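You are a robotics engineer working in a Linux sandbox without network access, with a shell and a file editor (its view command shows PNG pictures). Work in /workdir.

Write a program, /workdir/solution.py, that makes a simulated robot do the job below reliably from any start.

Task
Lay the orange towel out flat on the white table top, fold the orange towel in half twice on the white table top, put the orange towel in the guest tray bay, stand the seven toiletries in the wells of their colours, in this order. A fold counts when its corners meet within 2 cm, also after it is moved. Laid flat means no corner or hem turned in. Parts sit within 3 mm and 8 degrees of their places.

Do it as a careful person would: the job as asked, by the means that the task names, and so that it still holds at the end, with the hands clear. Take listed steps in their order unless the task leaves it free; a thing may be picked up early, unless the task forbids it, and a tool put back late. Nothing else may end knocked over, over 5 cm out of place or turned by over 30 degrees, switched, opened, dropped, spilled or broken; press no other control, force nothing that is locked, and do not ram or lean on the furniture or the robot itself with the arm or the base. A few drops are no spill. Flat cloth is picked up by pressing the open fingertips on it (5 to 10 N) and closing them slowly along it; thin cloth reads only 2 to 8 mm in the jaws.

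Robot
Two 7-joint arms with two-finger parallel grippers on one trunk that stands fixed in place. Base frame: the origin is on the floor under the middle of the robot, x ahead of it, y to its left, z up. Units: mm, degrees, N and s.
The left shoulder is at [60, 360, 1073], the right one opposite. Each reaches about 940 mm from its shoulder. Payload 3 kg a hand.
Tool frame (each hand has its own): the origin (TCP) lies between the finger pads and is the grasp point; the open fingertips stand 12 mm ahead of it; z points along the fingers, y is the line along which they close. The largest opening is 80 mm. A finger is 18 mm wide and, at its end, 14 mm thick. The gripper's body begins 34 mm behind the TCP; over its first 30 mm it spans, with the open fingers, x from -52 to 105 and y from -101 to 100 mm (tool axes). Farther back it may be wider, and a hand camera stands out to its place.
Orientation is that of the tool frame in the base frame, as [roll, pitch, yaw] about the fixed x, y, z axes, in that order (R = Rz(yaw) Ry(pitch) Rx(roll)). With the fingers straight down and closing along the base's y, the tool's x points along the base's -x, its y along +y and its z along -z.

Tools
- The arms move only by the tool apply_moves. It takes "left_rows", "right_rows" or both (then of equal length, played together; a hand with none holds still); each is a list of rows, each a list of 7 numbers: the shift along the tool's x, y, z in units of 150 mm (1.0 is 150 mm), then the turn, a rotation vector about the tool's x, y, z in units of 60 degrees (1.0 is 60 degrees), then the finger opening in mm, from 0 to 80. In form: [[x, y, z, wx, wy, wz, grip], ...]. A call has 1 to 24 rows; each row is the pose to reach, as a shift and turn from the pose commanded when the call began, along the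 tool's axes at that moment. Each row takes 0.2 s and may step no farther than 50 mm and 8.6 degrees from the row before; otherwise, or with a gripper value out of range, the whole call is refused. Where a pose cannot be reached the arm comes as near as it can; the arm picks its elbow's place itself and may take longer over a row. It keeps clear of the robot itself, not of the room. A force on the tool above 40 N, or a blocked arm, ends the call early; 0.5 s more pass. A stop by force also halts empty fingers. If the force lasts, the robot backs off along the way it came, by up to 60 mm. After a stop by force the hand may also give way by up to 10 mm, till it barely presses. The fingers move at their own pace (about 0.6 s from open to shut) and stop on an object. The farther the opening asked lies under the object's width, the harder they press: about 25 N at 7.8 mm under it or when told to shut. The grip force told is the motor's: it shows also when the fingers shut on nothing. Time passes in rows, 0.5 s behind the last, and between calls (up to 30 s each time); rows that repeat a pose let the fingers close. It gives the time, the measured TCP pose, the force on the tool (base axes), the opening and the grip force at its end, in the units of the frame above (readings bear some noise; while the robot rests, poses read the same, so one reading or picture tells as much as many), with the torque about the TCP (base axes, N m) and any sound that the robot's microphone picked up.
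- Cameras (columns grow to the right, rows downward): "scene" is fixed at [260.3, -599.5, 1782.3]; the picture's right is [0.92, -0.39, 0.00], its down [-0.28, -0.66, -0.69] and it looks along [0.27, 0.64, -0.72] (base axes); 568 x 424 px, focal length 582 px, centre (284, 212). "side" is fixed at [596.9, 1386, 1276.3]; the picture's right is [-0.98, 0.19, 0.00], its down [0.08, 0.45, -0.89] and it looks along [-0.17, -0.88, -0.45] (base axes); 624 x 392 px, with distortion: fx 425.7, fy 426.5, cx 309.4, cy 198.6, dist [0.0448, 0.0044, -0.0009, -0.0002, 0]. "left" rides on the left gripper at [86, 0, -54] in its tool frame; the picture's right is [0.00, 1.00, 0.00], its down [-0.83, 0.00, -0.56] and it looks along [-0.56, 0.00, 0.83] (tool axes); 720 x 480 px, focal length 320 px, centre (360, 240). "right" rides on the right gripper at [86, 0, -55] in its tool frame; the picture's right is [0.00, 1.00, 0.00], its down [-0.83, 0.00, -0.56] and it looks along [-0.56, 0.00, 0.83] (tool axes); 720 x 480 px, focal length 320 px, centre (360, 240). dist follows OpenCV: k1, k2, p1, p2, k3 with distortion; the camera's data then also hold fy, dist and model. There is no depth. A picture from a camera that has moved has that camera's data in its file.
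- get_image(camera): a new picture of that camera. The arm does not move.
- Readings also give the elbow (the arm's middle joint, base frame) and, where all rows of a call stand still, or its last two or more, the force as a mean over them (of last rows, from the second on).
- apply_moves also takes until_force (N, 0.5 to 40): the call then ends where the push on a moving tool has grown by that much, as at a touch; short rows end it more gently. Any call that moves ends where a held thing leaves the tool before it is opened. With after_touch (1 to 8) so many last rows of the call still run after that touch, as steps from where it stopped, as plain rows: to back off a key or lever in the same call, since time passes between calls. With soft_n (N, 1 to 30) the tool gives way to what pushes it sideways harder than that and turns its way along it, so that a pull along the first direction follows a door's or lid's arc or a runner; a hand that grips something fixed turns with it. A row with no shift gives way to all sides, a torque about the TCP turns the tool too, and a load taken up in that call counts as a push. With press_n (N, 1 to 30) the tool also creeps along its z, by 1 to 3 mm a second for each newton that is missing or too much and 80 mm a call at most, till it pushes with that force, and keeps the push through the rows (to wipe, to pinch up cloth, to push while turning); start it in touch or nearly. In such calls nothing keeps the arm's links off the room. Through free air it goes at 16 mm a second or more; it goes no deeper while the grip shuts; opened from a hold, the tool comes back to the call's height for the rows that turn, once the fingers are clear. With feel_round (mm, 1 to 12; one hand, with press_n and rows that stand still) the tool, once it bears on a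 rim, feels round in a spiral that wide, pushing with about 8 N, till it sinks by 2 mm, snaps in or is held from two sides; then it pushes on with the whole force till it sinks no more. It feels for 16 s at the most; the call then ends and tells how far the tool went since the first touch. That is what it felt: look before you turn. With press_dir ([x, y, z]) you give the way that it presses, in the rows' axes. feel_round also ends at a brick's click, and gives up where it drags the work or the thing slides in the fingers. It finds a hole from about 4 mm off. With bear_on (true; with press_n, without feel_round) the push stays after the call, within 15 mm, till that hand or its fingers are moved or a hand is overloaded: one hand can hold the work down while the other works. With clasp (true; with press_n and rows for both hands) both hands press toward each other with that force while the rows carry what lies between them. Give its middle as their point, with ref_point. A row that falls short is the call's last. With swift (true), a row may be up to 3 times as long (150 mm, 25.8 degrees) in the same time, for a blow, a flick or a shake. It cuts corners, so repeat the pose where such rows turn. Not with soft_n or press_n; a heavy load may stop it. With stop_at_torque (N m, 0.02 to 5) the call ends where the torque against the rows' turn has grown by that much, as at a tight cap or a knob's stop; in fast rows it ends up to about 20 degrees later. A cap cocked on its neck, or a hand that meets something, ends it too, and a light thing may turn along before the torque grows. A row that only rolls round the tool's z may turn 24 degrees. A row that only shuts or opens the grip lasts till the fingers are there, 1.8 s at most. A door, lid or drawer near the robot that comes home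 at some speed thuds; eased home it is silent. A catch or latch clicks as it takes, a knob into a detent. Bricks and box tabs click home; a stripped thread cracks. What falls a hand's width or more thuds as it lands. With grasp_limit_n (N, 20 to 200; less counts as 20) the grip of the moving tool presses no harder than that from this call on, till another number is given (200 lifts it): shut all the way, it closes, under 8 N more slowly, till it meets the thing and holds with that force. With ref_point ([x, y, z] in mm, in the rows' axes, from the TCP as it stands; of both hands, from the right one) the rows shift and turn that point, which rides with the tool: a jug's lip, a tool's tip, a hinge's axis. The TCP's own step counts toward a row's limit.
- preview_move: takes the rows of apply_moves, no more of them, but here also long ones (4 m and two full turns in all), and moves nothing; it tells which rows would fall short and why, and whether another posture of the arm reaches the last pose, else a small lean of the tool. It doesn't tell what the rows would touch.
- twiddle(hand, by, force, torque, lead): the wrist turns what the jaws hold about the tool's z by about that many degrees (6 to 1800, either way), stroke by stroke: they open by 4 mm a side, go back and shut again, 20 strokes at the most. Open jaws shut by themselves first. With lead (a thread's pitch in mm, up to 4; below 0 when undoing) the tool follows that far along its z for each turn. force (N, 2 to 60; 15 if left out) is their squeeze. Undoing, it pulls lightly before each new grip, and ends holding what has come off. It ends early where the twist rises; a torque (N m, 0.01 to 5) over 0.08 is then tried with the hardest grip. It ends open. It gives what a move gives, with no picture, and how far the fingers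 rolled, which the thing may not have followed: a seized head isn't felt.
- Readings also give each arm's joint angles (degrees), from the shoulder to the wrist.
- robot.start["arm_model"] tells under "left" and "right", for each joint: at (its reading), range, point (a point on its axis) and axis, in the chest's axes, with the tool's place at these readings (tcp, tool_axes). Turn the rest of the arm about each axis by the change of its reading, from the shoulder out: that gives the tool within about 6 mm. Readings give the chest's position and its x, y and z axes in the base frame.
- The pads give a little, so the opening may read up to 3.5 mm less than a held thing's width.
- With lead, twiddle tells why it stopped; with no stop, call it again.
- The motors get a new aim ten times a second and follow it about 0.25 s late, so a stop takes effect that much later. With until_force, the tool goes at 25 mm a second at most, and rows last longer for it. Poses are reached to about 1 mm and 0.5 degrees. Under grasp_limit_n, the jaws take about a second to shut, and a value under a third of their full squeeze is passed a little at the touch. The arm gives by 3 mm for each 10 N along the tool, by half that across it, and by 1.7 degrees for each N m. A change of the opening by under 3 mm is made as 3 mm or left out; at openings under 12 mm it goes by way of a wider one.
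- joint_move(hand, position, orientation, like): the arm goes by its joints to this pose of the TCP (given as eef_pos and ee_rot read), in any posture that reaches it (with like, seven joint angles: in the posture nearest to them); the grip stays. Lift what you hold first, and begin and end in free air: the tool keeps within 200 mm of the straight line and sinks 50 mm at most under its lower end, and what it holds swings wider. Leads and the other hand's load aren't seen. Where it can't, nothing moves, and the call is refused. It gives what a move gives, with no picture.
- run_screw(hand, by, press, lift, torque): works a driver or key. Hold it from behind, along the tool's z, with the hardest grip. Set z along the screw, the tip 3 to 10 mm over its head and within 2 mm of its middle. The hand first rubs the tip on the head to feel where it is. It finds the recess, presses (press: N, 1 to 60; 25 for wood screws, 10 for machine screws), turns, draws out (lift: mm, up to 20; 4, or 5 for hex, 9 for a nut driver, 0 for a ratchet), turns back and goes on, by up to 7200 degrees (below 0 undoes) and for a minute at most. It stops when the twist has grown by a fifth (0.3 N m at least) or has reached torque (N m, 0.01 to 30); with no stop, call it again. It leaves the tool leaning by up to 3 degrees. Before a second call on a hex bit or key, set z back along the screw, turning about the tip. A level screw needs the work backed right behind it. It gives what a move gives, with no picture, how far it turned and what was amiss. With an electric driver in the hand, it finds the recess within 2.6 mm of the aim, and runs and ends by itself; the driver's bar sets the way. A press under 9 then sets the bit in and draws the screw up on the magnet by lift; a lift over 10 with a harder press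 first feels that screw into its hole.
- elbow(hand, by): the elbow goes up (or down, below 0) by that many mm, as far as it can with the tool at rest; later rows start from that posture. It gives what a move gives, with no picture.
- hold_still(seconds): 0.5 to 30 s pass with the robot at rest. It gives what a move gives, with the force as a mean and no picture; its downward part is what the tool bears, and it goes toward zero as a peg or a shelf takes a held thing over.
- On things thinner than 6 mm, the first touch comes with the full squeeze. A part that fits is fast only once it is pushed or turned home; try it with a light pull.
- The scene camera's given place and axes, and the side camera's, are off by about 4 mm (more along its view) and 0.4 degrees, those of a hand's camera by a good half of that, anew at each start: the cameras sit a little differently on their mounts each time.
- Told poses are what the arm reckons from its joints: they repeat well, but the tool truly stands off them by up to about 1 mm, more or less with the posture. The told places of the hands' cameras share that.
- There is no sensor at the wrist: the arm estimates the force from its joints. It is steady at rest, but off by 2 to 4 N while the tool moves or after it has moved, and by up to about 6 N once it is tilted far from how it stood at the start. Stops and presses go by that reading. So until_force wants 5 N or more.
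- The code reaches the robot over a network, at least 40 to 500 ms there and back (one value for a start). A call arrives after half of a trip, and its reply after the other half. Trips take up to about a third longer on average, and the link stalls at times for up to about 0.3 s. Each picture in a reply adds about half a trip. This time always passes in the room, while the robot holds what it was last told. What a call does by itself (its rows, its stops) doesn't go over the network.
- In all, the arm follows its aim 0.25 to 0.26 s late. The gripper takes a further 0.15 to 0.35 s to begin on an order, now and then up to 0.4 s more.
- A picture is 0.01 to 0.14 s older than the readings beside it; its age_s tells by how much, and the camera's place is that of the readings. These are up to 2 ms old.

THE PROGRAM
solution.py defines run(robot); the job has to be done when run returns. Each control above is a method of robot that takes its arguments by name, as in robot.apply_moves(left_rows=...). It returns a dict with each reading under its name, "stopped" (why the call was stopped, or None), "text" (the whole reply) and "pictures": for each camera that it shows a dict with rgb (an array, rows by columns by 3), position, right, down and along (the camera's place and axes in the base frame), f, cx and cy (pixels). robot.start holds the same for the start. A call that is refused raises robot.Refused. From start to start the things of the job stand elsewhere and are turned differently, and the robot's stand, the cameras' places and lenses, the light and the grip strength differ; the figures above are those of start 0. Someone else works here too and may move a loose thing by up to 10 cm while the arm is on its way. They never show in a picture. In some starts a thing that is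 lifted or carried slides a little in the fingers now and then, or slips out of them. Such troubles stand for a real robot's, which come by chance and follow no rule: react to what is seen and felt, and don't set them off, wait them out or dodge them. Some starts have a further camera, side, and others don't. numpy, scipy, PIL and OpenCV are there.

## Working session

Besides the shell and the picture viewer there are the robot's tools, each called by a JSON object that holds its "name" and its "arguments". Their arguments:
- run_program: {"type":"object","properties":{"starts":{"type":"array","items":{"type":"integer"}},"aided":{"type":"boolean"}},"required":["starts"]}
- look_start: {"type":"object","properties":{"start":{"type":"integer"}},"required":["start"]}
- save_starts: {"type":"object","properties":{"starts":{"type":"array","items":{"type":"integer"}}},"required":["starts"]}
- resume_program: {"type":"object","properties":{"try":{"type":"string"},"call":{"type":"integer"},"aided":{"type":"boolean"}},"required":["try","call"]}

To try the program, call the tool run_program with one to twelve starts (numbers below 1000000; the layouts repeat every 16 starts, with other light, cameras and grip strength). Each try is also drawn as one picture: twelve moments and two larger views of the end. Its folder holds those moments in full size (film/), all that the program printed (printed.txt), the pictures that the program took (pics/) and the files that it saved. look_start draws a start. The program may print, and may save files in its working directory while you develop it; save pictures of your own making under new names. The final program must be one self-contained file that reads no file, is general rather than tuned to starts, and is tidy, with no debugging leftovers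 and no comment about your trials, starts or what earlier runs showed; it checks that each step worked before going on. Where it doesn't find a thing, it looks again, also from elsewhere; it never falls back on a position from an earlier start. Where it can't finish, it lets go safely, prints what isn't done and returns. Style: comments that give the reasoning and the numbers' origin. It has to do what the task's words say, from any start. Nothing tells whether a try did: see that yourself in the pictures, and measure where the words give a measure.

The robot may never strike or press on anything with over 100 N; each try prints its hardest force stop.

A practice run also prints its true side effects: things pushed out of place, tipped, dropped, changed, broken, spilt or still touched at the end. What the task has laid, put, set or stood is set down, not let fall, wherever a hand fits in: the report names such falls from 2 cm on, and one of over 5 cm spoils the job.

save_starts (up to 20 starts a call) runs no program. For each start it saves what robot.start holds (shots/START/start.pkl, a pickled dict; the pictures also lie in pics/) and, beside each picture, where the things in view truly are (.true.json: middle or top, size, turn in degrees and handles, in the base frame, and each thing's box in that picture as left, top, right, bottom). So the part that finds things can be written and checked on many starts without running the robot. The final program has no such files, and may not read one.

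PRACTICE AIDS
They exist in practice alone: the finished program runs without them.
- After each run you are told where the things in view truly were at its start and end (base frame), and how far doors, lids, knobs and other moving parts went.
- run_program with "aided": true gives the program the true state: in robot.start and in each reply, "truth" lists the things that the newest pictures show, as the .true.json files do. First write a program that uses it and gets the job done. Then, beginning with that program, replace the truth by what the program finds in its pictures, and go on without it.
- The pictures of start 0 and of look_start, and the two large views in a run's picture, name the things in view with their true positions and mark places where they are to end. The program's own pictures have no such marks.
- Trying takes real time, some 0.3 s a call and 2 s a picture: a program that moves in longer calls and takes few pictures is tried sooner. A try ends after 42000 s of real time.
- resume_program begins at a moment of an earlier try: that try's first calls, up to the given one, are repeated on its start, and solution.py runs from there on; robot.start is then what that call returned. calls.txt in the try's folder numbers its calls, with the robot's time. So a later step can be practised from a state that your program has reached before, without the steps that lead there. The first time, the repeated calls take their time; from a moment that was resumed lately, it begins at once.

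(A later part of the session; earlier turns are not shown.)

```bash
cd /workdir && python3 st.py 084 | sed 's/@[0-9]*//g' | cut -c1-190; grep "over rim" runs/084_start1{60,62,70}/log.txt | cut -c1-120; grep -n "TROUBLE\|^RESULT\|^site\|limit at" runs/084_start160/log.txt | cut -c1-200
```

```text
084/160 flat f1 R(-4 +1) L(+5 -12) | fold2 (-2 -1)(-15 +6)(-19 +0) =19 | bay (+0 +4)(+15 +17)(+6 +17) =23 gap 15.5 4.5
084/160 flat f1 R(+0 -4) L(+6 -10) | fold2 (+2 +4)(-11 +8)(-15 +0) =17 | bay (+19 +3)(+28 +16)(+23 +19) =32 | fail (+203 +139)(-34 +536)(+181 +411) =537 gap 16.0 3.0
084/160 flat f1 R(-5 +0) L(+11 -22) | fold2 (-6 +2)(-9 -8)(-22 +1) =22 | bay (+12 +18)(+2 +19)(+11 +28) =30 gap 15.0 7.0
084/160 flat f1 R(+2 +0) L(+10 -12) | fold2 (+2 +0)(-13 +7)(-21 +2) =23 | bay (+2 +0)(-13 +7)(-21 +2) =23 gap
      / the corners have come apart / the arm fell short of its aim / the kite shows no second corner / the corners have come apart / the arm fell short of its aim / the kite shows no second
084/162 flat f1 R(-1 +3) L(+5 -12) | fold2 (+3 -3)(+5 -7)(+1 -9) =9 | bay (+40 +22)(+46 +19)(+46 +17) =50 gap 14.7 4.2
084/162 flat f1 R(-6 +5) L(+3 -13) | fold2 (-1 -5)(+5 -7)(+2 -6) =9 | bay (-8 +1)(+4 -2)(+1 +0) =12 gap 13.9 12.7
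      / the corners have come apart
084/163 flat f1 R(-8 +4) L(+6 -13) | fold2 (-1 -4)(+3 -7)(-4 -12) =13 | bay (-4 -6)(+0 -7)(+1 -9) =9 gap 15.9 0.0
      / the fingers missed the towel / a bottle slipped in the fingers / a bottle slipped in the fingers / a bottle slipped in the fingers
084/167 flat f1 R(+0 +2) L(+6 -11) | fold2 (+2 -2)(-2 +0)(-7 -3) =9 | bay (-2 +2)(-5 +4)(-6 +3) =7 gap 14.8 12.6
084/168 flat f1 R(+7 +4) L(-1 -15) | fold2 (+7 -3)(+3 -1)(+4 -8) =9 | bay (-1 +7)(-5 +7)(-1 +4) =9 gap 12.9 11.8
084/169 flat f1 R(+2 -1) L(+6 -11) | fold2 (+4 +1)(+8 -3)(+3 -6) =9 | bay (-5 +14)(+1 +11)(-2 +11) =15 gap 16.0 12.2
      / a bottle slipped in the fingers / a bottle slipped in the fingers
084/170 flat f1 R(-2 +2) L(+2 -13) | fold2 (+2 -2)(+2 -5)(+0 -6) =6 | bay (-4 +7)(+0 +4)(+0 +3) =8 gap 14.4 4.1
084/170 flat f1 R(+2 +0) L(+5 -12) | fold2 (+5 +1)(+5 +1)(+0 -5) =8 | bay (+1 +4)(+1 +7)(+1 +1) =7 gap 13.3 11.9
      / the corners have come apart
084/171 flat f1 R(+13 +6) L(+4 -12) | fold2 (+13 -5)(+8 -1)(+7 -7) =14 | bay (+1 +3)(-5 +6)(-2 -3) =9 gap 12.2 0.0
      / a bottle slipped in the fingers / a bottle slipped in the fingers
084/172 flat f1 R(+0 -1) L(+5 -11) | fold2 (+2 +0)(+4 +1)(-1 -1) =5 | bay (-4 +10)(+0 +9)(-2 +8) =11 gap 13.4 11.8
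084/173 flat f1 R(+1 +3) L(-1 -15) | fold2 (+3 -3)(+8 -4)(+12 -8) =14 | bay (-1 +2)(+4 +3)(+10 -1) =11 gap 13.3 11.5
084/174 flat f1 R(-1 +3) L(+7 -12) | fold2 (+2 -3)(+5 -6)(-2 -6) =8 | bay (-6 +8)(-2 +4)(-3 +4) =10 gap 12.8 11.3
084/175 flat f1 R(+2 +2) L(+3 -15) | fold2 (+2 -2)(+10 -8)(+7 -7) =13 | bay (-3 +10)(+5 +6)(+3 +7) =10 gap 16.0 13.0
      / no clear way to grasp the blue bottle / no clear way to grasp the green bottle
runs/084_start160/log.txt:   over rim [-26.7 -15.7] width 159.45 apart 29.29 notch 16.59
runs/084_start160/log.txt:   over rim [-30.  -12.5] width 163.49 apart 14.84 notch 26.83
runs/084_start160/log.txt:   over rim [-35.7 -16.7] width 164.72 apart 19.47 notch 19.75
runs/084_start162/log.txt:   over rim [-34.2 -11. ] width 152.13 apart 46.94 notch 0
runs/084_start162/log.txt:   over rim [-30.  -19.4] width 148.65 apart 7.03 notch 0
runs/084_start170/log.txt:   over rim [-29.  -21.8] width 153.04 apart 18.12 notch 0
runs/084_start170/log.txt:   over rim [-32.  -20.5] width 151.98 apart 12.21 notch 0
36:site [273.6 228.9] ['yellow']
189:RESULT flat 127 0 0.99 [[277, 232, 743], [571, 235, 743], [573, 701, 743], [278, 710, 749]]
231:RESULT fold1 149 0 [4, 13] [[550, 233, 763], [554, 232, 743], [552, 708, 743], [557, 696, 748]]
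265:RESULT fold2 168 0 19 [[552, 231, 760], [554, 230, 743], [535, 230, 767], [539, 224, 762]]
297:RESULT bay 186 0 23 [[546, 168, 759], [546, 172, 749], [552, 155, 769], [561, 155, 761]]
298:TROUBLE the corners have come apart
306:site [273.6 230.1] []
330:TROUBLE the arm fell short of its aim
388:TROUBLE the kite shows no second corner
509:RESULT flat 319 0 1.0 [[264, 255, 745], [558, 238, 743], [566, 713, 743], [272, 726, 743]]
550:RESULT fold1 341 0 [4, 12] [[538, 238, 760], [538, 242, 743], [539, 716, 743], [545, 706, 756]]
581:RESULT fold2 357 0 17 [[540, 233, 756], [538, 237, 743], [523, 237, 766], [527, 229, 755]]
617:RESULT bay 378 0 32 [[542, 175, 752], [523, 178, 749], [546, 159, 770], [551, 162, 755]]
618:TROUBLE the corners have come apart
626:site [273.6 229.9] []
648:TROUBLE the arm fell short of its aim
701:TROUBLE the kite shows no second corner
737:TROUBLE the kite shows no second corner
774:TROUBLE the kite shows no second corner
921:[556] apply 9s t=1547.4 {'press_n': 7} L [314.3 717.7 752.4] [180.   0. 128.] F [-1.2  0.5  2. ] gap 31.5 [ -43   25   -8  145   19   10 -121] row 2 (left hand): the force on the tool passed its l
923:TROUBLE the arm was stopped: stopped in row 2 (left hand): the force on the tool passed its limit at 40 N (the readings are from after the stop); the commanded pose is now the measured one
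926:[558] apply 5s t=1554.6  L [314.6 717.5 752.4] [180.   0. 128.] F [-0.8 -0.3 -1.1] gap 25.2 [ -43   25   -8  145   19   10 -121] row 1 (left hand): the force on the tool passed its limit at 40 N (
928:RESULT fail 558 0 537 [[515, 597, 743], [312, 736, 743], [493, 325, 743], [278, 200, 747]]
929:TROUBLE the arm was stopped: stopped in row 1 (left hand): the force on the tool passed its limit at 40 N (the readings are from after the stop); the commanded pose is now the measured one
934:site [273.6 229.9] []
973:TROUBLE the kite shows no second corner
1005:TROUBLE the kite shows no second corner
1134:RESULT flat 672 0 0.98 [[566, 231, 743], [273, 240, 749], [274, 704, 748], [562, 708, 743]]
1178:RESULT fold1 694 0 [5, 25] [[543, 226, 743], [538, 226, 749], [551, 680, 745], [540, 702, 743]]
1213:RESULT fold2 711 0 22 [[545, 223, 743], [539, 221, 748], [536, 231, 757], [523, 222, 766]]
1246:RESULT bay 729 0 30 [[563, 162, 749], [575, 144, 752], [565, 143, 763], [574, 134, 769]]
1247:TROUBLE the corners have come apart
1258:site [273.6 227.4] []
1279:TROUBLE the arm fell short of its aim
1337:TROUBLE the kite shows no second corner
1474:RESULT flat 857 0 0.98 [[272, 698, 743], [565, 698, 750], [559, 221, 743], [265, 231, 744]]
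1514:RESULT fold1 879 0 [2, 16] [[551, 684, 754], [541, 696, 748], [536, 220, 743], [538, 220, 755]]
1546:RESULT fold2 895 0 23 [[524, 208, 755], [516, 213, 764], [537, 215, 743], [539, 215, 754]]
1559:RESULT bay 904 0 23 [[524, 208, 755], [516, 213, 764], [537, 215, 743], [539, 215, 754]]
1560:TROUBLE the arm fell short of its aim
1565:TROUBLE the arm fell short of its aim
```

View /workdir/runs/084_start160/film.png

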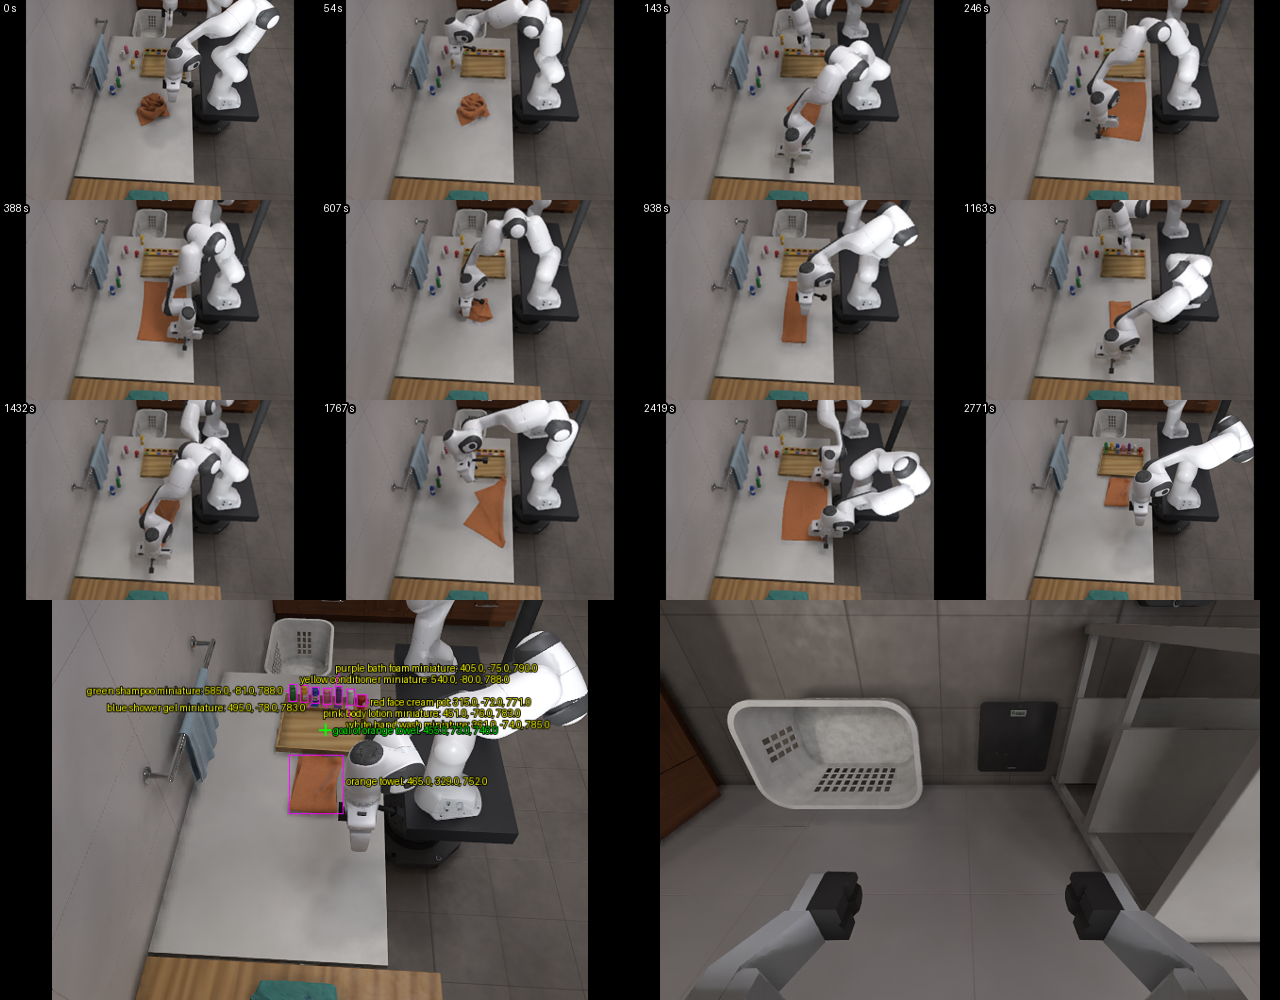

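```bash
cd /workdir && L=runs/084_start160/log.txt; python3 f2.py 084 | cut -c1-175; sed -n '232,250p' $L | grep -v TRUTH | cut -c1-250; echo; sed -n '318,331p' $L | grep -v TRUTH| cut -c1-420; echo; sed -n '914,929p' $L | grep -v TRUTH| cut -c1-330; echo; sed -n '1547,1570p' $L | grep -v TRUTH| cut -c1-420; tail -n 4 $L | cut -c1-420
```

```text
084/160 L3-L4 ( +5 -12) seen ( +5  -2) pinch (-49 -38) 6.8 | L2-L1 ( -4  +1) seen (-15  -1) rel (-67 +35) | L1 moved ( +0  -2) L2 ( -2  -1) L3 (-15  -8) L4 (-19  -2)
084/160 L3-L4 ( +6 -10) seen ( +7  -1) pinch (-48 -37) 7.0 | L2-L1 ( +0  -4) seen (-10  -7) rel (-62 +29) | L1 moved ( +0  -5) L2 ( +2  -9) L3 (-11 -13) L4 (-15  -5)
084/160 L3-L4 (+11 -22) seen (+10  -1) pinch (-44 -38) 7.0 | L2-L1 ( -5  +0) seen (-11  -4) rel (-63 +32) | L1 moved ( +2  -3) L2 ( -4  -5) L3 ( -7  +5) L4 (-20  -4)
084/160 L3-L4 (+10 -12) seen (+10  +0) pinch (-44 -36) 6.8 | L2-L1 ( +2  +0) seen (-10  +0) rel (-62 +37) | L1 moved ( +1  -5) L2 ( +3  -5) L3 (-12 -12) L4 (-20  -7)
084/162 L3-L4 ( +5 -12) seen ( +4  +1) pinch (-52 -34) 7.0 | L2-L1 ( -1  +3) seen ( +0  +4) rel (-51 +43) | L1 moved ( +0  +1) L2 ( +3  +4) L3 ( +5  +8) L4 ( +1 +10)
084/162 L3-L4 ( +3 -13) seen ( +1  +0) pinch (-53 -36) 7.2 | L2-L1 ( -6  +5) seen ( +0  +3) rel (-52 +39) | L1 moved ( +0  -7) L2 ( -1  -2) L3 ( +5  +0) L4 ( +2  -1)
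084/163 L3-L4 ( +6 -13) seen ( +4  -1) pinch (-50 -37) 7.0 | L2-L1 ( -8  +4) seen ( -1  +5) rel (-54 +41) | L1 moved ( -1  -2) L2 ( -2  +2) L3 ( +2  +5) L4 ( -5 +10)
084/167 L3-L4 ( +6 -11) seen ( +3  +1) pinch (-50 -37) 6.8 | L2-L1 ( +0  +2) seen ( -7  +0) rel (-57 +36) | L1 moved ( +0  -4) L2 ( +2  -2) L3 ( -2  -4) L4 ( -7  -1)
084/168 L3-L4 ( -1 -15) seen ( +0  -1) pinch (-54 -38) 6.1 | L2-L1 ( +7  +4) seen ( +1  +4) rel (-50 +40) | L1 moved ( +1  +2) L2 ( +8  +5) L3 ( +4  +3) L4 ( +5 +10)
084/169 L3-L4 ( +6 -11) seen ( +3  +0) pinch (-52 -35) 6.8 | L2-L1 ( +2  -1) seen ( +2  -2) rel (-49 +34) | L1 moved ( +0  -5) L2 ( +4  -6) L3 ( +8  -2) L4 ( +3  +1)
084/170 L3-L4 ( +2 -13) seen ( +1  -1) pinch (-53 -38) 6.7 | L2-L1 ( -2  +2) seen ( -1  +3) rel (-54 +38) | L1 moved ( +0  +1) L2 ( +2  +3) L3 ( +2  +6) L4 ( +0  +7)
084/170 L3-L4 ( +5 -12) seen ( +6  +0) pinch (-48 -38) 6.5 | L2-L1 ( +2  +0) seen ( +1  -1) rel (-49 +35) | L1 moved ( -1  -1) L2 ( +4  -2) L3 ( +4  -2) L4 ( -1  +4)
084/171 L3-L4 ( +4 -12) seen ( +2  +0) pinch (-51 -36) 6.1 | L2-L1 (+13  +6) seen ( +5  +2) rel (-47 +37) | L1 moved ( +0  -8) L2 (+13  -3) L3 ( +8  -7) L4 ( +7  -1)
084/172 L3-L4 ( +5 -11) seen ( +2  -1) pinch (-51 -37) 6.5 | L2-L1 ( +0  -1) seen ( -1  -4) rel (-52 +33) | L1 moved ( +0  -4) L2 ( +2  -4) L3 ( +4  -5) L4 ( -1  -3)
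084/173 L3-L4 ( -1 -15) seen ( -2  -1) pinch (-56 -38) 6.3 | L2-L1 ( +1  +3) seen ( +4  -1) rel (-47 +35) | L1 moved ( +0  -4) L2 ( +3  -1) L3 ( +8  +0) L4 (+12  +4)
084/174 L3-L4 ( +7 -12) seen ( +4  +0) pinch (-51 -36) 7.0 | L2-L1 ( -1  +3) seen ( +0  +1) rel (-52 +38) | L1 moved ( +0  -2) L2 ( +2  +1) L3 ( +5  +4) L4 ( -2  +4)
084/175 L3-L4 ( +3 -15) seen ( -3  +0) pinch (-57 -35) 6.8 | L2-L1 ( +2  +2) seen ( +2  +2) rel (-50 +38) | L1 moved ( +1  +1) L2 ( +3  +3) L3 (+11  +9) L4 ( +8  +8)
[150] apply 1s t=430.2  L [ 535.3  470.  1031.6] [-180.  -27.  180.] F [-0.7  1.2 -1.9] gap 80.0 [ 53  20 -70 112  10  87 -23] 
[151] apply 1s t=431.3  L [ 535.3  470.  1031.6] [-180.  -27.  180.] F [-0.7  1.5 -2. ] gap 80.0 [ 53  20 -70 112  10  87 -23] 
[152] joint 2s t=433.8 {'hand': 'left', 'position': [478.9911872765696, 456.6767034221306, 1000.0], 'orientation': [180, 0, 180], 'like': [12.992854874898917, -10, 0, 140, 0, 50, 12.992854874898917]} L [479.1 456.9 999.7] [ 180.    0. -180.] F [-1.  
[153] apply 2s t=436.6  L [505.4 696.1 889.5] [-176.   -0.  180.] F [-1.4 -0.4 -0.2] gap 58.0 [ -8  20 -30 123  20  44 -52] 
[154] get_i 1s t=None {'camera': 'left'} 
   outline [488.1 570.8] area 0.28 False [([559.0, 391.0], 56, 0.9), ([551.0, 706.0], 106, 5.6), ([411.0, 703.0], 91, 0.9)]
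   end [[410.0, 703.0], [557.0, 706.0]] [[2.0, -5.0], [-2.0, -2.0]]
[155] apply 3s t=439.6  L [502.1 691.7 759.6] [-176.   -0.  180.] F [ 0.4  0.6 -0.7] gap 58.0 [-15  37 -21 121  32  31 -61] 
[156] apply 19s t=443.5  L [502.6 672.2 757. ] [-173.    0. -180.] F [-1.1  2.   6.1] gap 13.5 [-15  36 -19 122  34  31 -61] 
[157] apply 10s t=445.4  L [502.8 669.6 757.8] [-173.    0. -180.] F [-1.7  0.1  7.5] gap 8.5 [-15  36 -19 122  33  31 -60] 
[158] apply 12s t=447.7  L [501.9 563.9 885.3] [-180.    0. -180.] F [-0.8  0.5 -1.4] gap 6.8 [ 10  10 -33 140  11  33 -32] 
[159] apply 37s t=453.3  R [501.9 176.3 898.5] [-180.  -26.  180.] F [-0.8  0.  -1. ] gap 80.0 [42 50  5 67 14 82 42] 
[160] get_i 3s t=None {'camera': 'right'} 
   outline [482.1 336.5] area 0.21 False [([406.0, 234.0], 89, 1.1), ([555.0, 238.0], 80, 7.8)]

[202] apply 6s t=556.0 {'press_n': 7} R [501.9  43.7 770.4] [ 180.    0. -180.] F [-1.6 -3.1  6.5] gap 48.5 [ 10  43  31 113 -38  34  67] 
[203] apply 25s t=560.5 {'press_n': 7} R [502.1  44.3 771.1] [180.   0. 180.] F [-0.7  0.9  7.2] gap 14.5 [ 10  43  31 113 -38  34  67] 
[204] apply 27s t=565.9  R [ 344.4  289.7 1337.5] [162.   8. 179.] F [ 2.3 -1.4 -1.2] gap 13.2 [ 36  33  56  50 -32  89  77] 
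[205] apply 16s t=569.4  R [459.2 471.2 881. ] [130.  20. 170.] F [ 3.9 -1.2  0.4] gap 13.0 [ 55  91  37  24 -53  18  80] 
['right hand out of reach, approached as far as the arm can: row 12 (row 12: the arm is stretched; short by 16.0 mm and 1.0 degrees)']
[206] elbow 9s t=571.0 {'hand': 'right', 'by': 200} R [459.1 471.4 880.5] [130.  20. 171.] F [ 3.3 -1.2  0.6] gap 13.0 [ 59  83  13  33 -24  12  75] 
TROUBLE the arm fell short of its aim
[207] apply 7s t=572.3  R [457.9 470.  863.7] [129.  21. 170.] F [ 4.7 -0.6  0.2] gap 13.0 [63 89  5 25 -7 12 67] 

   pair [518.7 596.1] [277.9 195.7] edge 0.47 cost 37.13
   pair [309.4 743.1] [513.6 305.7] edge 0.41 cost 59.4
[552] apply 2s t=1539.3  L [312.3 719.1 890.4] [-180.   -0.  128.] F [ 0.3  0.5 -1.3] gap 49.5 [ -35    1  -20  149    0   30 -107] 
[553] apply 2s t=1541.2  L [315.5 717.5 769.6] [180.   0. 128.] F [ 0.3  0.  -1.4] gap 49.5 [ -41   22  -10  146   18   12 -120] 
[554] apply 7s t=1543.4 {'until_force': 6} L [314.9 718.2 752.4] [180.   0. 128.] F [ 0.4  0.7 -1.2] gap 49.5 [ -43   25   -8  145   20   10 -121] row 5 (left hand): the force on the tool changed by as much as was asked
[555] apply 5s t=1544.8 {'press_n': 7} L [315.1 718.4 752.3] [-180.    0.  128.] F [-0.7 -1.5  8.4] gap 50.0 [ -43   26   -8  145   20   10 -121] 
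[556] apply 9s t=1547.4 {'press_n': 7} L [314.3 717.7 752.4] [180.   0. 128.] F [-1.2  0.5  2. ] gap 31.5 [ -43   25   -8  145   19   10 -121] row 2 (left hand): the force on the tool passed its limit at 40 N (the readings are from after the stop)
TROUBLE the arm was stopped: stopped in row 2 (left hand): the force on the tool passed its limit at 40 N (the readings are from after the stop); the commanded pose is now the measured one
[557] apply 20s t=1553.2  L [314.4 717.6 752.6] [180.   0. 128.] F [-0.1  0.6 -1.4] gap 6.2 [ -43   25   -8  145   19   10 -121] 
[558] apply 5s t=1554.6  L [314.6 717.5 752.4] [180.   0. 128.] F [-0.8 -0.3 -1.1] gap 25.2 [ -43   25   -8  145   19   10 -121] row 1 (left hand): the force on the tool passed its limit at 40 N (the readings are from after the stop)
RESULT fail 558 0 537 [[515, 597, 743], [312, 736, 743], [493, 325, 743], [278, 200, 747]]
TROUBLE the arm was stopped: stopped in row 1 (left hand): the force on the tool passed its limit at 40 N (the readings are from after the stop); the commanded pose is now the measured one

[896] apply 2s t=2486.9  R [ 439.5   41.5 1139. ] [-180.  -22. -180.] F [0.9 0.6 0.3] gap 80.0 [-16  20  66  95  -1  91  51] 
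[897] get_i 1s t=None {'camera': 'right'} 
[898] apply 1s t=2488.9  R [ 439.6   41.5 1138.9] [-180.  -22. -180.] F [0.8 0.8 0.2] gap 80.0 [-16  20  66  95  -1  91  51] 
[899] apply 1s t=2489.9  R [ 439.6   41.5 1138.9] [-180.  -22. -180.] F [0.9 0.7 0.2] gap 80.0 [-16  20  66  95  -1  91  51] 
[900] joint 2s t=2492.8 {'hand': 'right', 'position': [364.05591591021545, -55.94408408978461, 1000.0], 'orientation': [180, 0, 180], 'like': [45.0, -10, 0, 140, 0, 50, 45.0]} R [ 364.4  -55.8 1000.5] [-180.    0.  180.] F [2.6 0.  0.4] gap 80.0 [ 40 -15   5 146   2  49  44] 
[901] apply 2s t=2495.8  R [483.5 228.7 888.4] [172.   0. 176.] F [ 2.5 -3.1  1.3] gap 77.0 [47 40  8 90 -2 44 58] 
[902] get_i 1s t=None {'camera': 'right'} 
   outline [469.5 330.4] area 0.24 False [([538.0, 215.0], 101, 4.6), ([554.0, 446.0], 82, 0.9), ([404.0, 445.0], 99, 0.8)]
   end [[390.0, 220.0], [529.0, 204.0]] [[12.0, 4.0], [-6.0, -1.0]]
[903] apply 2s t=2498.7  R [478.7 232.6 783.3] [174.   0. 176.] F [-4.8 -8.  35.2] gap 78.0 [49 52  6 86 -3 38 59] 
[]
[904] elbow 1s t=2499.9 {'hand': 'right', 'by': 200} R [478.7 232.7 783.3] [175.   0. 176.] F [-4.6 -7.8 35.3] gap 78.0 [49 52  6 85 -3 38 59] 
RESULT bay 904 0 23 [[524, 208, 755], [516, 213, 764], [537, 215, 743], [539, 215, 754]]
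TROUBLE the arm fell short of its aim
choice ('yellow', 'right', 0) []
[905] apply 5s t=2506.8  R [ 629.8 -174.3  822. ] [ 177.   -0. -180.] F [ 1.5 -1.3 -0.4] gap 80.0 [ 14  30   4 117   1  32  16] 
[]
[906] elbow 1s t=2508.0 {'hand': 'right', 'by': 200} R [ 629.8 -174.2  822.1] [ 177.    0. -180.] F [ 1.4 -1.3 -0.4] gap 80.0 [ 14  30   4 117   1  32  16] 
TROUBLE the arm fell short of its aim
[907] apply 2s t=2512.4  R [454.7  48.6 967.8] [180. -34. -92.] F [-0.2 -1.   1.9] gap 80.0 [ 37  28  18  96 -26  89 -25] 
[908] get_i 1s t=None {'camera': 'right'} 
   well red [-12. -12.   0.] 0.0
   well blue [-12. -12.   0.] 0.0
   well pink [-12. -12.   0.] 0.0
   well yellow [ 0.7 -0.8  0. ] 0.84
   well green [ 1.5 -0.9  0. ] 0.84
   well purple [-0.9 -1.1  0. ] 0.83
[1021] apply 3s t=2771.1  R [ 341.4 -681.  1017.5] [180.  -0. 180.] F [ 0.6 -2.3 -0.6] gap 79.5 [-48 -17   0 145   0  52 -49] 
```

```bash
cd /workdir && sed -n '60,352p' p/a_arms.py
```

```text
def wrap(angle, middle=0.):
    return (angle - middle + 180) % 360 - 180 + middle


# A pose is [x, y, z, yaw, lean_x, lean_y, grip]. At yaw 0 the fingers close along the base's y and the
# camera is on the robot's side. The lean tells where the fingers point, in degrees from straight down.
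# Yaw is kept unwrapped, so that interpolating it never winds the wrist through its end stop.

def axes(pose):
    lean = Rotation.from_rotvec([pose[5], -pose[4], 0], degrees=True)
    return (lean * Rotation.from_euler('z', pose[3], degrees=True)).as_matrix() @ np.diag([-1., 1, -1])


def lifted(pose, by, grip=None):
    pose = pose + by * np.eye(7)[2]
    pose[6] = pose[6] if grip is None else grip
    return pose


def pitched(point, yaw, pitch, grip):
    """A pose that leans about the jaws' closing line; the camera sinks with a pitch above 0."""
    return np.array([*point, yaw, *(pitch * heading(yaw)), grip])


def middle_yaw(hand, xy):
    """The yaw at which the last joint (range -209 to 119) is in the middle of its travel."""
    return bearing(np.asarray(xy[:2]) - SHOULDER[hand][:2]) - 45 * SIDE[hand]


def easy_yaw(hand, xy, yaw, limit=140):
    """This yaw, or the one opposite (the jaws are symmetric) if the wrist would be near its stop."""
    middle = middle_yaw(hand, xy)
    return wrap(yaw if abs(wrap(yaw - middle)) < limit else yaw + 180, middle)


def stretch(hand, pose):
    """Distance from shoulder to wrist, which lies 207 behind the TCP and 88 off the tool's axis."""
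    z = axes(pose)[:, 2]
    w = pose[:3] - SHOULDER[hand] - 207 * z
    return norm(w - 88 * unit(w - (w @ z) * z))


def in_reach(hand, pose):
    """Upper arm and forearm span 719 when straight and 241 when the elbow is as shut as the robot lets it go.

    The robot also keeps the wrist some 220 away from the other shoulder.
    """
    return 243 < stretch(hand, pose) < 708 and norm(pose[:3] - 207 * axes(pose)[:, 2] - SHOULDER[OTHER[hand]]) > 240


def least_lean(hand, point):
    """The smallest lean toward or away from the shoulder with which the hand reaches a point."""
    out = unit(point[:2] - SHOULDER[hand][:2])
    for angle in sorted(range(-40, 61, 2), key=abs):
        if 246 < stretch(hand, np.array([*point[:3], 0, *(angle * out), 0])) < 705:     # 3 inside the reach
            break
    return angle * out


# The hand behind its fingers as (x, y, z) ranges in the tool frame: body, the box on its back, camera, wrist.
# They fill the span that the robot's description gives for the gripper.
HAND_BOXES = [((-32, 32), (-102, 102), (-105, -34)), ((-53, -30), (-40, 40), (-100, -34)),
              ((30, 120), (-24, 24), (-100, -40)), ((-55, 55), (-55, 55), (-270, -100))]
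WALL_FITTINGS = 75.     # how far the rail and the hand towel on it stand out from the wall behind the table


def box_corners(box):
    return np.array(list(itertools.product(*box)), float)


def finger_boxes(opening):
    """Tip and shank of both fingers, given like HAND_BOXES."""
    half = opening / 2
    return [((-width, width), sorted((side * (half + inner), side * (half + outer))), along)
            for side in (-1, 1) for width, inner, outer, along in ((10, 0, 15, (-10, 12)), (12, 4, 27, (-34, -6)))]


def hand_corners(pose):
    """The corners of each of the hand's boxes, fingers last."""
    return np.array([box_corners(box) for box in HAND_BOXES + finger_boxes(pose[6])]) @ axes(pose).T + pose[:3]


# ---------------------------------------------------------------- arms

class Arms:
    """Moves the hands through absolute poses and keeps track of what was commanded."""

    def __init__(self, robot):
        self.robot = robot
        self.reply = robot.hold_still(seconds=.5)
        self.pose = {hand: self.measured(hand) for hand in HANDS}
        for hand in HANDS:
            self.pose[hand][6] = 0 if self.reply[hand + '_gripper_force'] > 10 else min(80, round(self.gap(hand)))
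        self.wall = 880.        # its x; till it has been seen, the hands stay well inside their reach
        self.mount = {}         # each hand camera's mounting error, found in its first picture

    @property
    def free_x(self):
        """Up to here an upright hand can turn freely: the camera swings 120 wide, and 35 is left to spare."""
        return self.wall - WALL_FITTINGS - 155

    def wall_room(self, corners):
        """How far the hand's corners are from the wall and from its rail, which is higher than 280."""
        return np.min(self.wall - corners[..., 0] - np.where(corners[..., 2] > TABLE + 280, WALL_FITTINGS, 8))

    def guarded(self, hand, pose):
        """The pose, moved off the wall, and outward if the elbow would have to shut too far for it."""
        pose = pose.copy()
        pose[0] += min(self.wall_room(hand_corners(pose)), 0)
        while stretch(hand, pose) < 243:
            pose[:2] += 2 * unit(pose[:2] - SHOULDER[hand][:2])
        return pose

    def gap(self, hand):
        return self.reply[hand + '_finger_gap']

    def measured(self, hand):
        """The hand's pose as last read, without the grip."""
        turn = Rotation.from_euler('xyz', self.reply[hand + '_ee_rot'], degrees=True).as_matrix()
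        point, z = np.array(self.reply[hand + '_eef_pos']), turn[:, 2]
        lean = unit(z[:2]) * np.degrees(np.arctan2(norm(z[:2]), -z[2]))
        x = Rotation.from_rotvec([-lean[1], lean[0], 0], degrees=True).apply(turn[:, 0])
        return np.array([*point, wrap(bearing(-x), middle_yaw(hand, point)), *lean, 0.])

    def sync(self, hand):
        """Rows are relative, so half a degree of error adds up to millimetres over a long way; this ends that."""
        self.pose[hand][:6] = self.measured(hand)[:6]

    @staticmethod
    def changed(hand, pose, xy=None, z=None, yaw=None, lean=None, grip=None):
        """A copy of the pose with some parts replaced; a moved hand leans as little as it can."""
        pose = pose.copy()
        for where, value in ((slice(0, 2), xy), (2, z), (3, yaw), (slice(4, 6), lean), (6, grip)):
            if value is not None:
                pose[where] = value
        if lean is None and (xy is not None or z is not None):
            pose[4:6] = least_lean(hand, pose)
        return pose

    def plan(self, ways, step):
        """Cuts the hands' ways into rows of at most `step` mm and 7.8 degrees (the limit is 8.6)."""
        rows, last = [], {hand: self.pose[hand] for hand in ways}
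        for marks in zip(*ways.values()):
            goal = {hand: self.changed(hand, last[hand], **mark) if isinstance(mark, dict) else np.array(mark, float)
                    for hand, mark in zip(ways, marks)}
            moves = [goal[hand] - last[hand] for hand in ways]
            count = int(np.ceil(max(max(1, norm(d[:3]) / step, norm(d[3:6]) / 7.8) for d in moves) - 1e-6))
            rows += [{hand: last[hand] + d * (i + 1) / count for hand, d in zip(ways, moves)} for i in range(count)]
            last = goal
        return rows

    def relative(self, hand, pose):
        """A pose as a row of apply_moves: in the tool's axes, and in units of 150 mm and 60 degrees."""
        back = axes(self.pose[hand]).T
        turn = Rotation.from_matrix(back @ axes(pose)).as_rotvec(degrees=True)
        shift = back @ (pose - self.pose[hand])[:3]
        return [float(v) for v in (*(shift / 150), *(turn / 60), np.clip(pose[6], 0, 80))]

    def move(self, ways, step=45., least_gap=None, **options):
        """Takes each hand along its way, a list of poses or of changes to the pose before.

        Returns why the robot stopped early, or None. A stop that was not asked for raises Trouble.
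        With least_gap, the way ends as soon as the fingers are found to have closed past that.
        """
        rows = self.plan(ways, step)
        rows = self.plan({hand: [self.guarded(hand, row[hand]) for row in rows] for hand in ways}, step + 2)
        while rows:
            batch, rows = rows[:MOST_ROWS], rows[MOST_ROWS:]
            try:
                self.reply = self.robot.apply_moves(
                    **{hand + '_rows': [self.relative(hand, row[hand]) for row in batch] for hand in ways}, **options)
            except self.robot.Refused as refusal:
                raise Trouble(f'a move was refused: {refusal}') from refusal
            stopped = self.reply['stopped']
            for hand in ways:
                self.pose[hand] = batch[-1][hand].copy()
                if stopped or 'press_n' in options:
                    self.sync(hand)
            if least_gap and any(self.gap(hand) < least_gap for hand in ways):
                return 'slipped'
            if not stopped:
                if any(norm((self.measured(hand) - self.pose[hand])[:3]) > 20 for hand in ways):
                    log([l for l in self.reply['text'].split('\n') if 'short' in l])
                    for hand in ways:
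                        self.raise_elbow(hand)
                    raise Trouble('the arm fell short of its aim')
                continue
            if 'left the' not in stopped:
                if options.keys() & {'until_force', 'feel_round'}:
                    return stopped
                raise Trouble(f'the arm was stopped: {stopped}')
            # Cloth settling in the jaws is also told as a loss, so finish the way and judge afterwards.
            done = np.argmin([sum(norm((row[h] - self.pose[h])[:6]) + .1 * abs(row[h][6] - self.gap(h)) for h in ways)
                              for row in batch])
            rest = batch[min(done + 1, len(batch) - 1):] + rows
            for hand in ways:
                self.pose[hand][6] = batch[done][hand][6]
            rows = self.plan({hand: [row[hand] for row in rest] for hand in ways}, step)
        return None

    def can_follow(self, hand, *way):
        """Asks the robot whether the arm gets along this way from its present posture."""
        rows = self.plan({hand: list(way)}, 150)
        some = np.unique(np.linspace(0, len(rows) - 1, MOST_ROWS).round().astype(int))
        try:
            reply = self.robot.preview_move(**{hand + '_rows': [self.relative(hand, rows[i][hand]) for i in some]})
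        except self.robot.Refused:
            return False
        log('PREVIEW', reply['text'])
        return 'short by' not in reply['text']

    def go(self, hand, *way, **options):
        return self.move({hand: list(way)}, **options)

    def withdrawn(self, hand):
        """The way up to travel height and back from the wall, without turning."""
        up = self.pose[hand].copy()
        up[2] = max(up[2], TRAVEL)
        back = up.copy()
        back[0] = min(back[0], self.free_x)
        if not in_reach(hand, back):
            back[4:6] = least_lean(hand, back)
        return [up, back]

    def park(self, *hands):
        """Out to the hand's own side, where it hinders neither the other arm nor its view."""
        spots = {hand: np.array([340., 680 * SIDE[hand]]) for hand in hands}
        ways = {hand: self.withdrawn(hand) + [dict(xy=spot, z=TABLE + 280, yaw=0, grip=80)]
                for hand, spot in spots.items() if norm(self.pose[hand][:2] - spot) > 10}
        for hand in ways:
            self.unwind(hand)
            ways[hand][:2] = self.withdrawn(hand)
        if ways:
            self.move(ways)

    def raise_elbow(self, hand):
        with contextlib.suppress(self.robot.Refused):
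            self.reply = self.robot.elbow(hand=hand, by=200)
        self.sync(hand)

    def unwind(self, hand, always=False):
        """Elbow and forearm drift sideways over many moves, toward their stops; this sets them upright again."""
        joints = self.reply[hand + '_joint angles']
        if abs(joints[2]) < 55 and abs(joints[4]) < 85 and not always:
            return
        with contextlib.suppress(Trouble):
            self.go(hand, *self.withdrawn(hand))
            self.go(hand, lifted(self.pose[hand], max(TABLE + 230 - self.pose[hand][2], 0)))
        out = np.clip(bearing(self.pose[hand][:2] - SHOULDER[hand][:2]), -45, 45)
        spot = SHOULDER[hand][:2] + 430 * heading(out)      # mid reach; the joint angles are those of a raised elbow
        try:
            self.reply = self.robot.joint_move(
                hand=hand, position=[*spot.tolist(), TABLE + 260], orientation=[180, 0, 180],
                like=[float(out), -10, 0, 140, 0, 50, float(out)])
        except self.robot.Refused:
            self.raise_elbow(hand)
        self.sync(hand)

    def make_room(self, hand, xy):
        """Parks the other hand if it is empty and near the place where this one is going."""
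        other = OTHER[hand]
        if self.pose[other][6] > 10 and SIDE[other] * (self.pose[other][1] - xy[1]) < 450:
            self.park(other)

    @staticmethod
    def viewpoint(xy, height, pitch=0., yaw=0.):
        """The pose that puts the camera over xy, looking `pitch` away from straight down toward `yaw`."""
        pose = pitched(np.zeros(3), yaw, pitch - CAMERA_TILT, 80)
        pose[:3] = np.array([*xy, TABLE + height]) - axes(pose) @ CAMERA
        return pose

    def picture(self, hand):
        """A new picture; the first one with wide open fingers also tells how the camera is mounted."""
        shot = self.robot.get_image(camera=hand)['pictures'][hand]
        if hand not in self.mount and self.gap(hand) > 79:
            self.mount[hand] = Picture(shot).mount()
        return Picture(shot, self.gap(hand), self.mount.get(hand, np.zeros(4)))

    def look(self, hand, xy, height, pitch=0., yaw=0.):
        """A picture from over xy, or from as near to that as the arm gets, aimed at the same spot."""
        aim = xy + height * np.tan(np.radians(pitch)) * heading(yaw)
        for back in range(0, 400, 15):
            eye = xy + back * unit(SHOULDER[hand][:2] - xy)
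            pose = self.viewpoint(eye, height, np.degrees(np.arctan((aim - eye) @ heading(yaw) / height)), yaw)
            if stretch(hand, pose) < 690 and pose[0] < self.free_x + 30 and self.wall_room(hand_corners(pose)) > 5:
                break
        self.unwind(hand)
        self.make_room(hand, xy)
        self.go(hand, *self.withdrawn(hand), pose, pose)    # the repeated row lets the arm settle
        self.sync(hand)
        return self.picture(hand)
```

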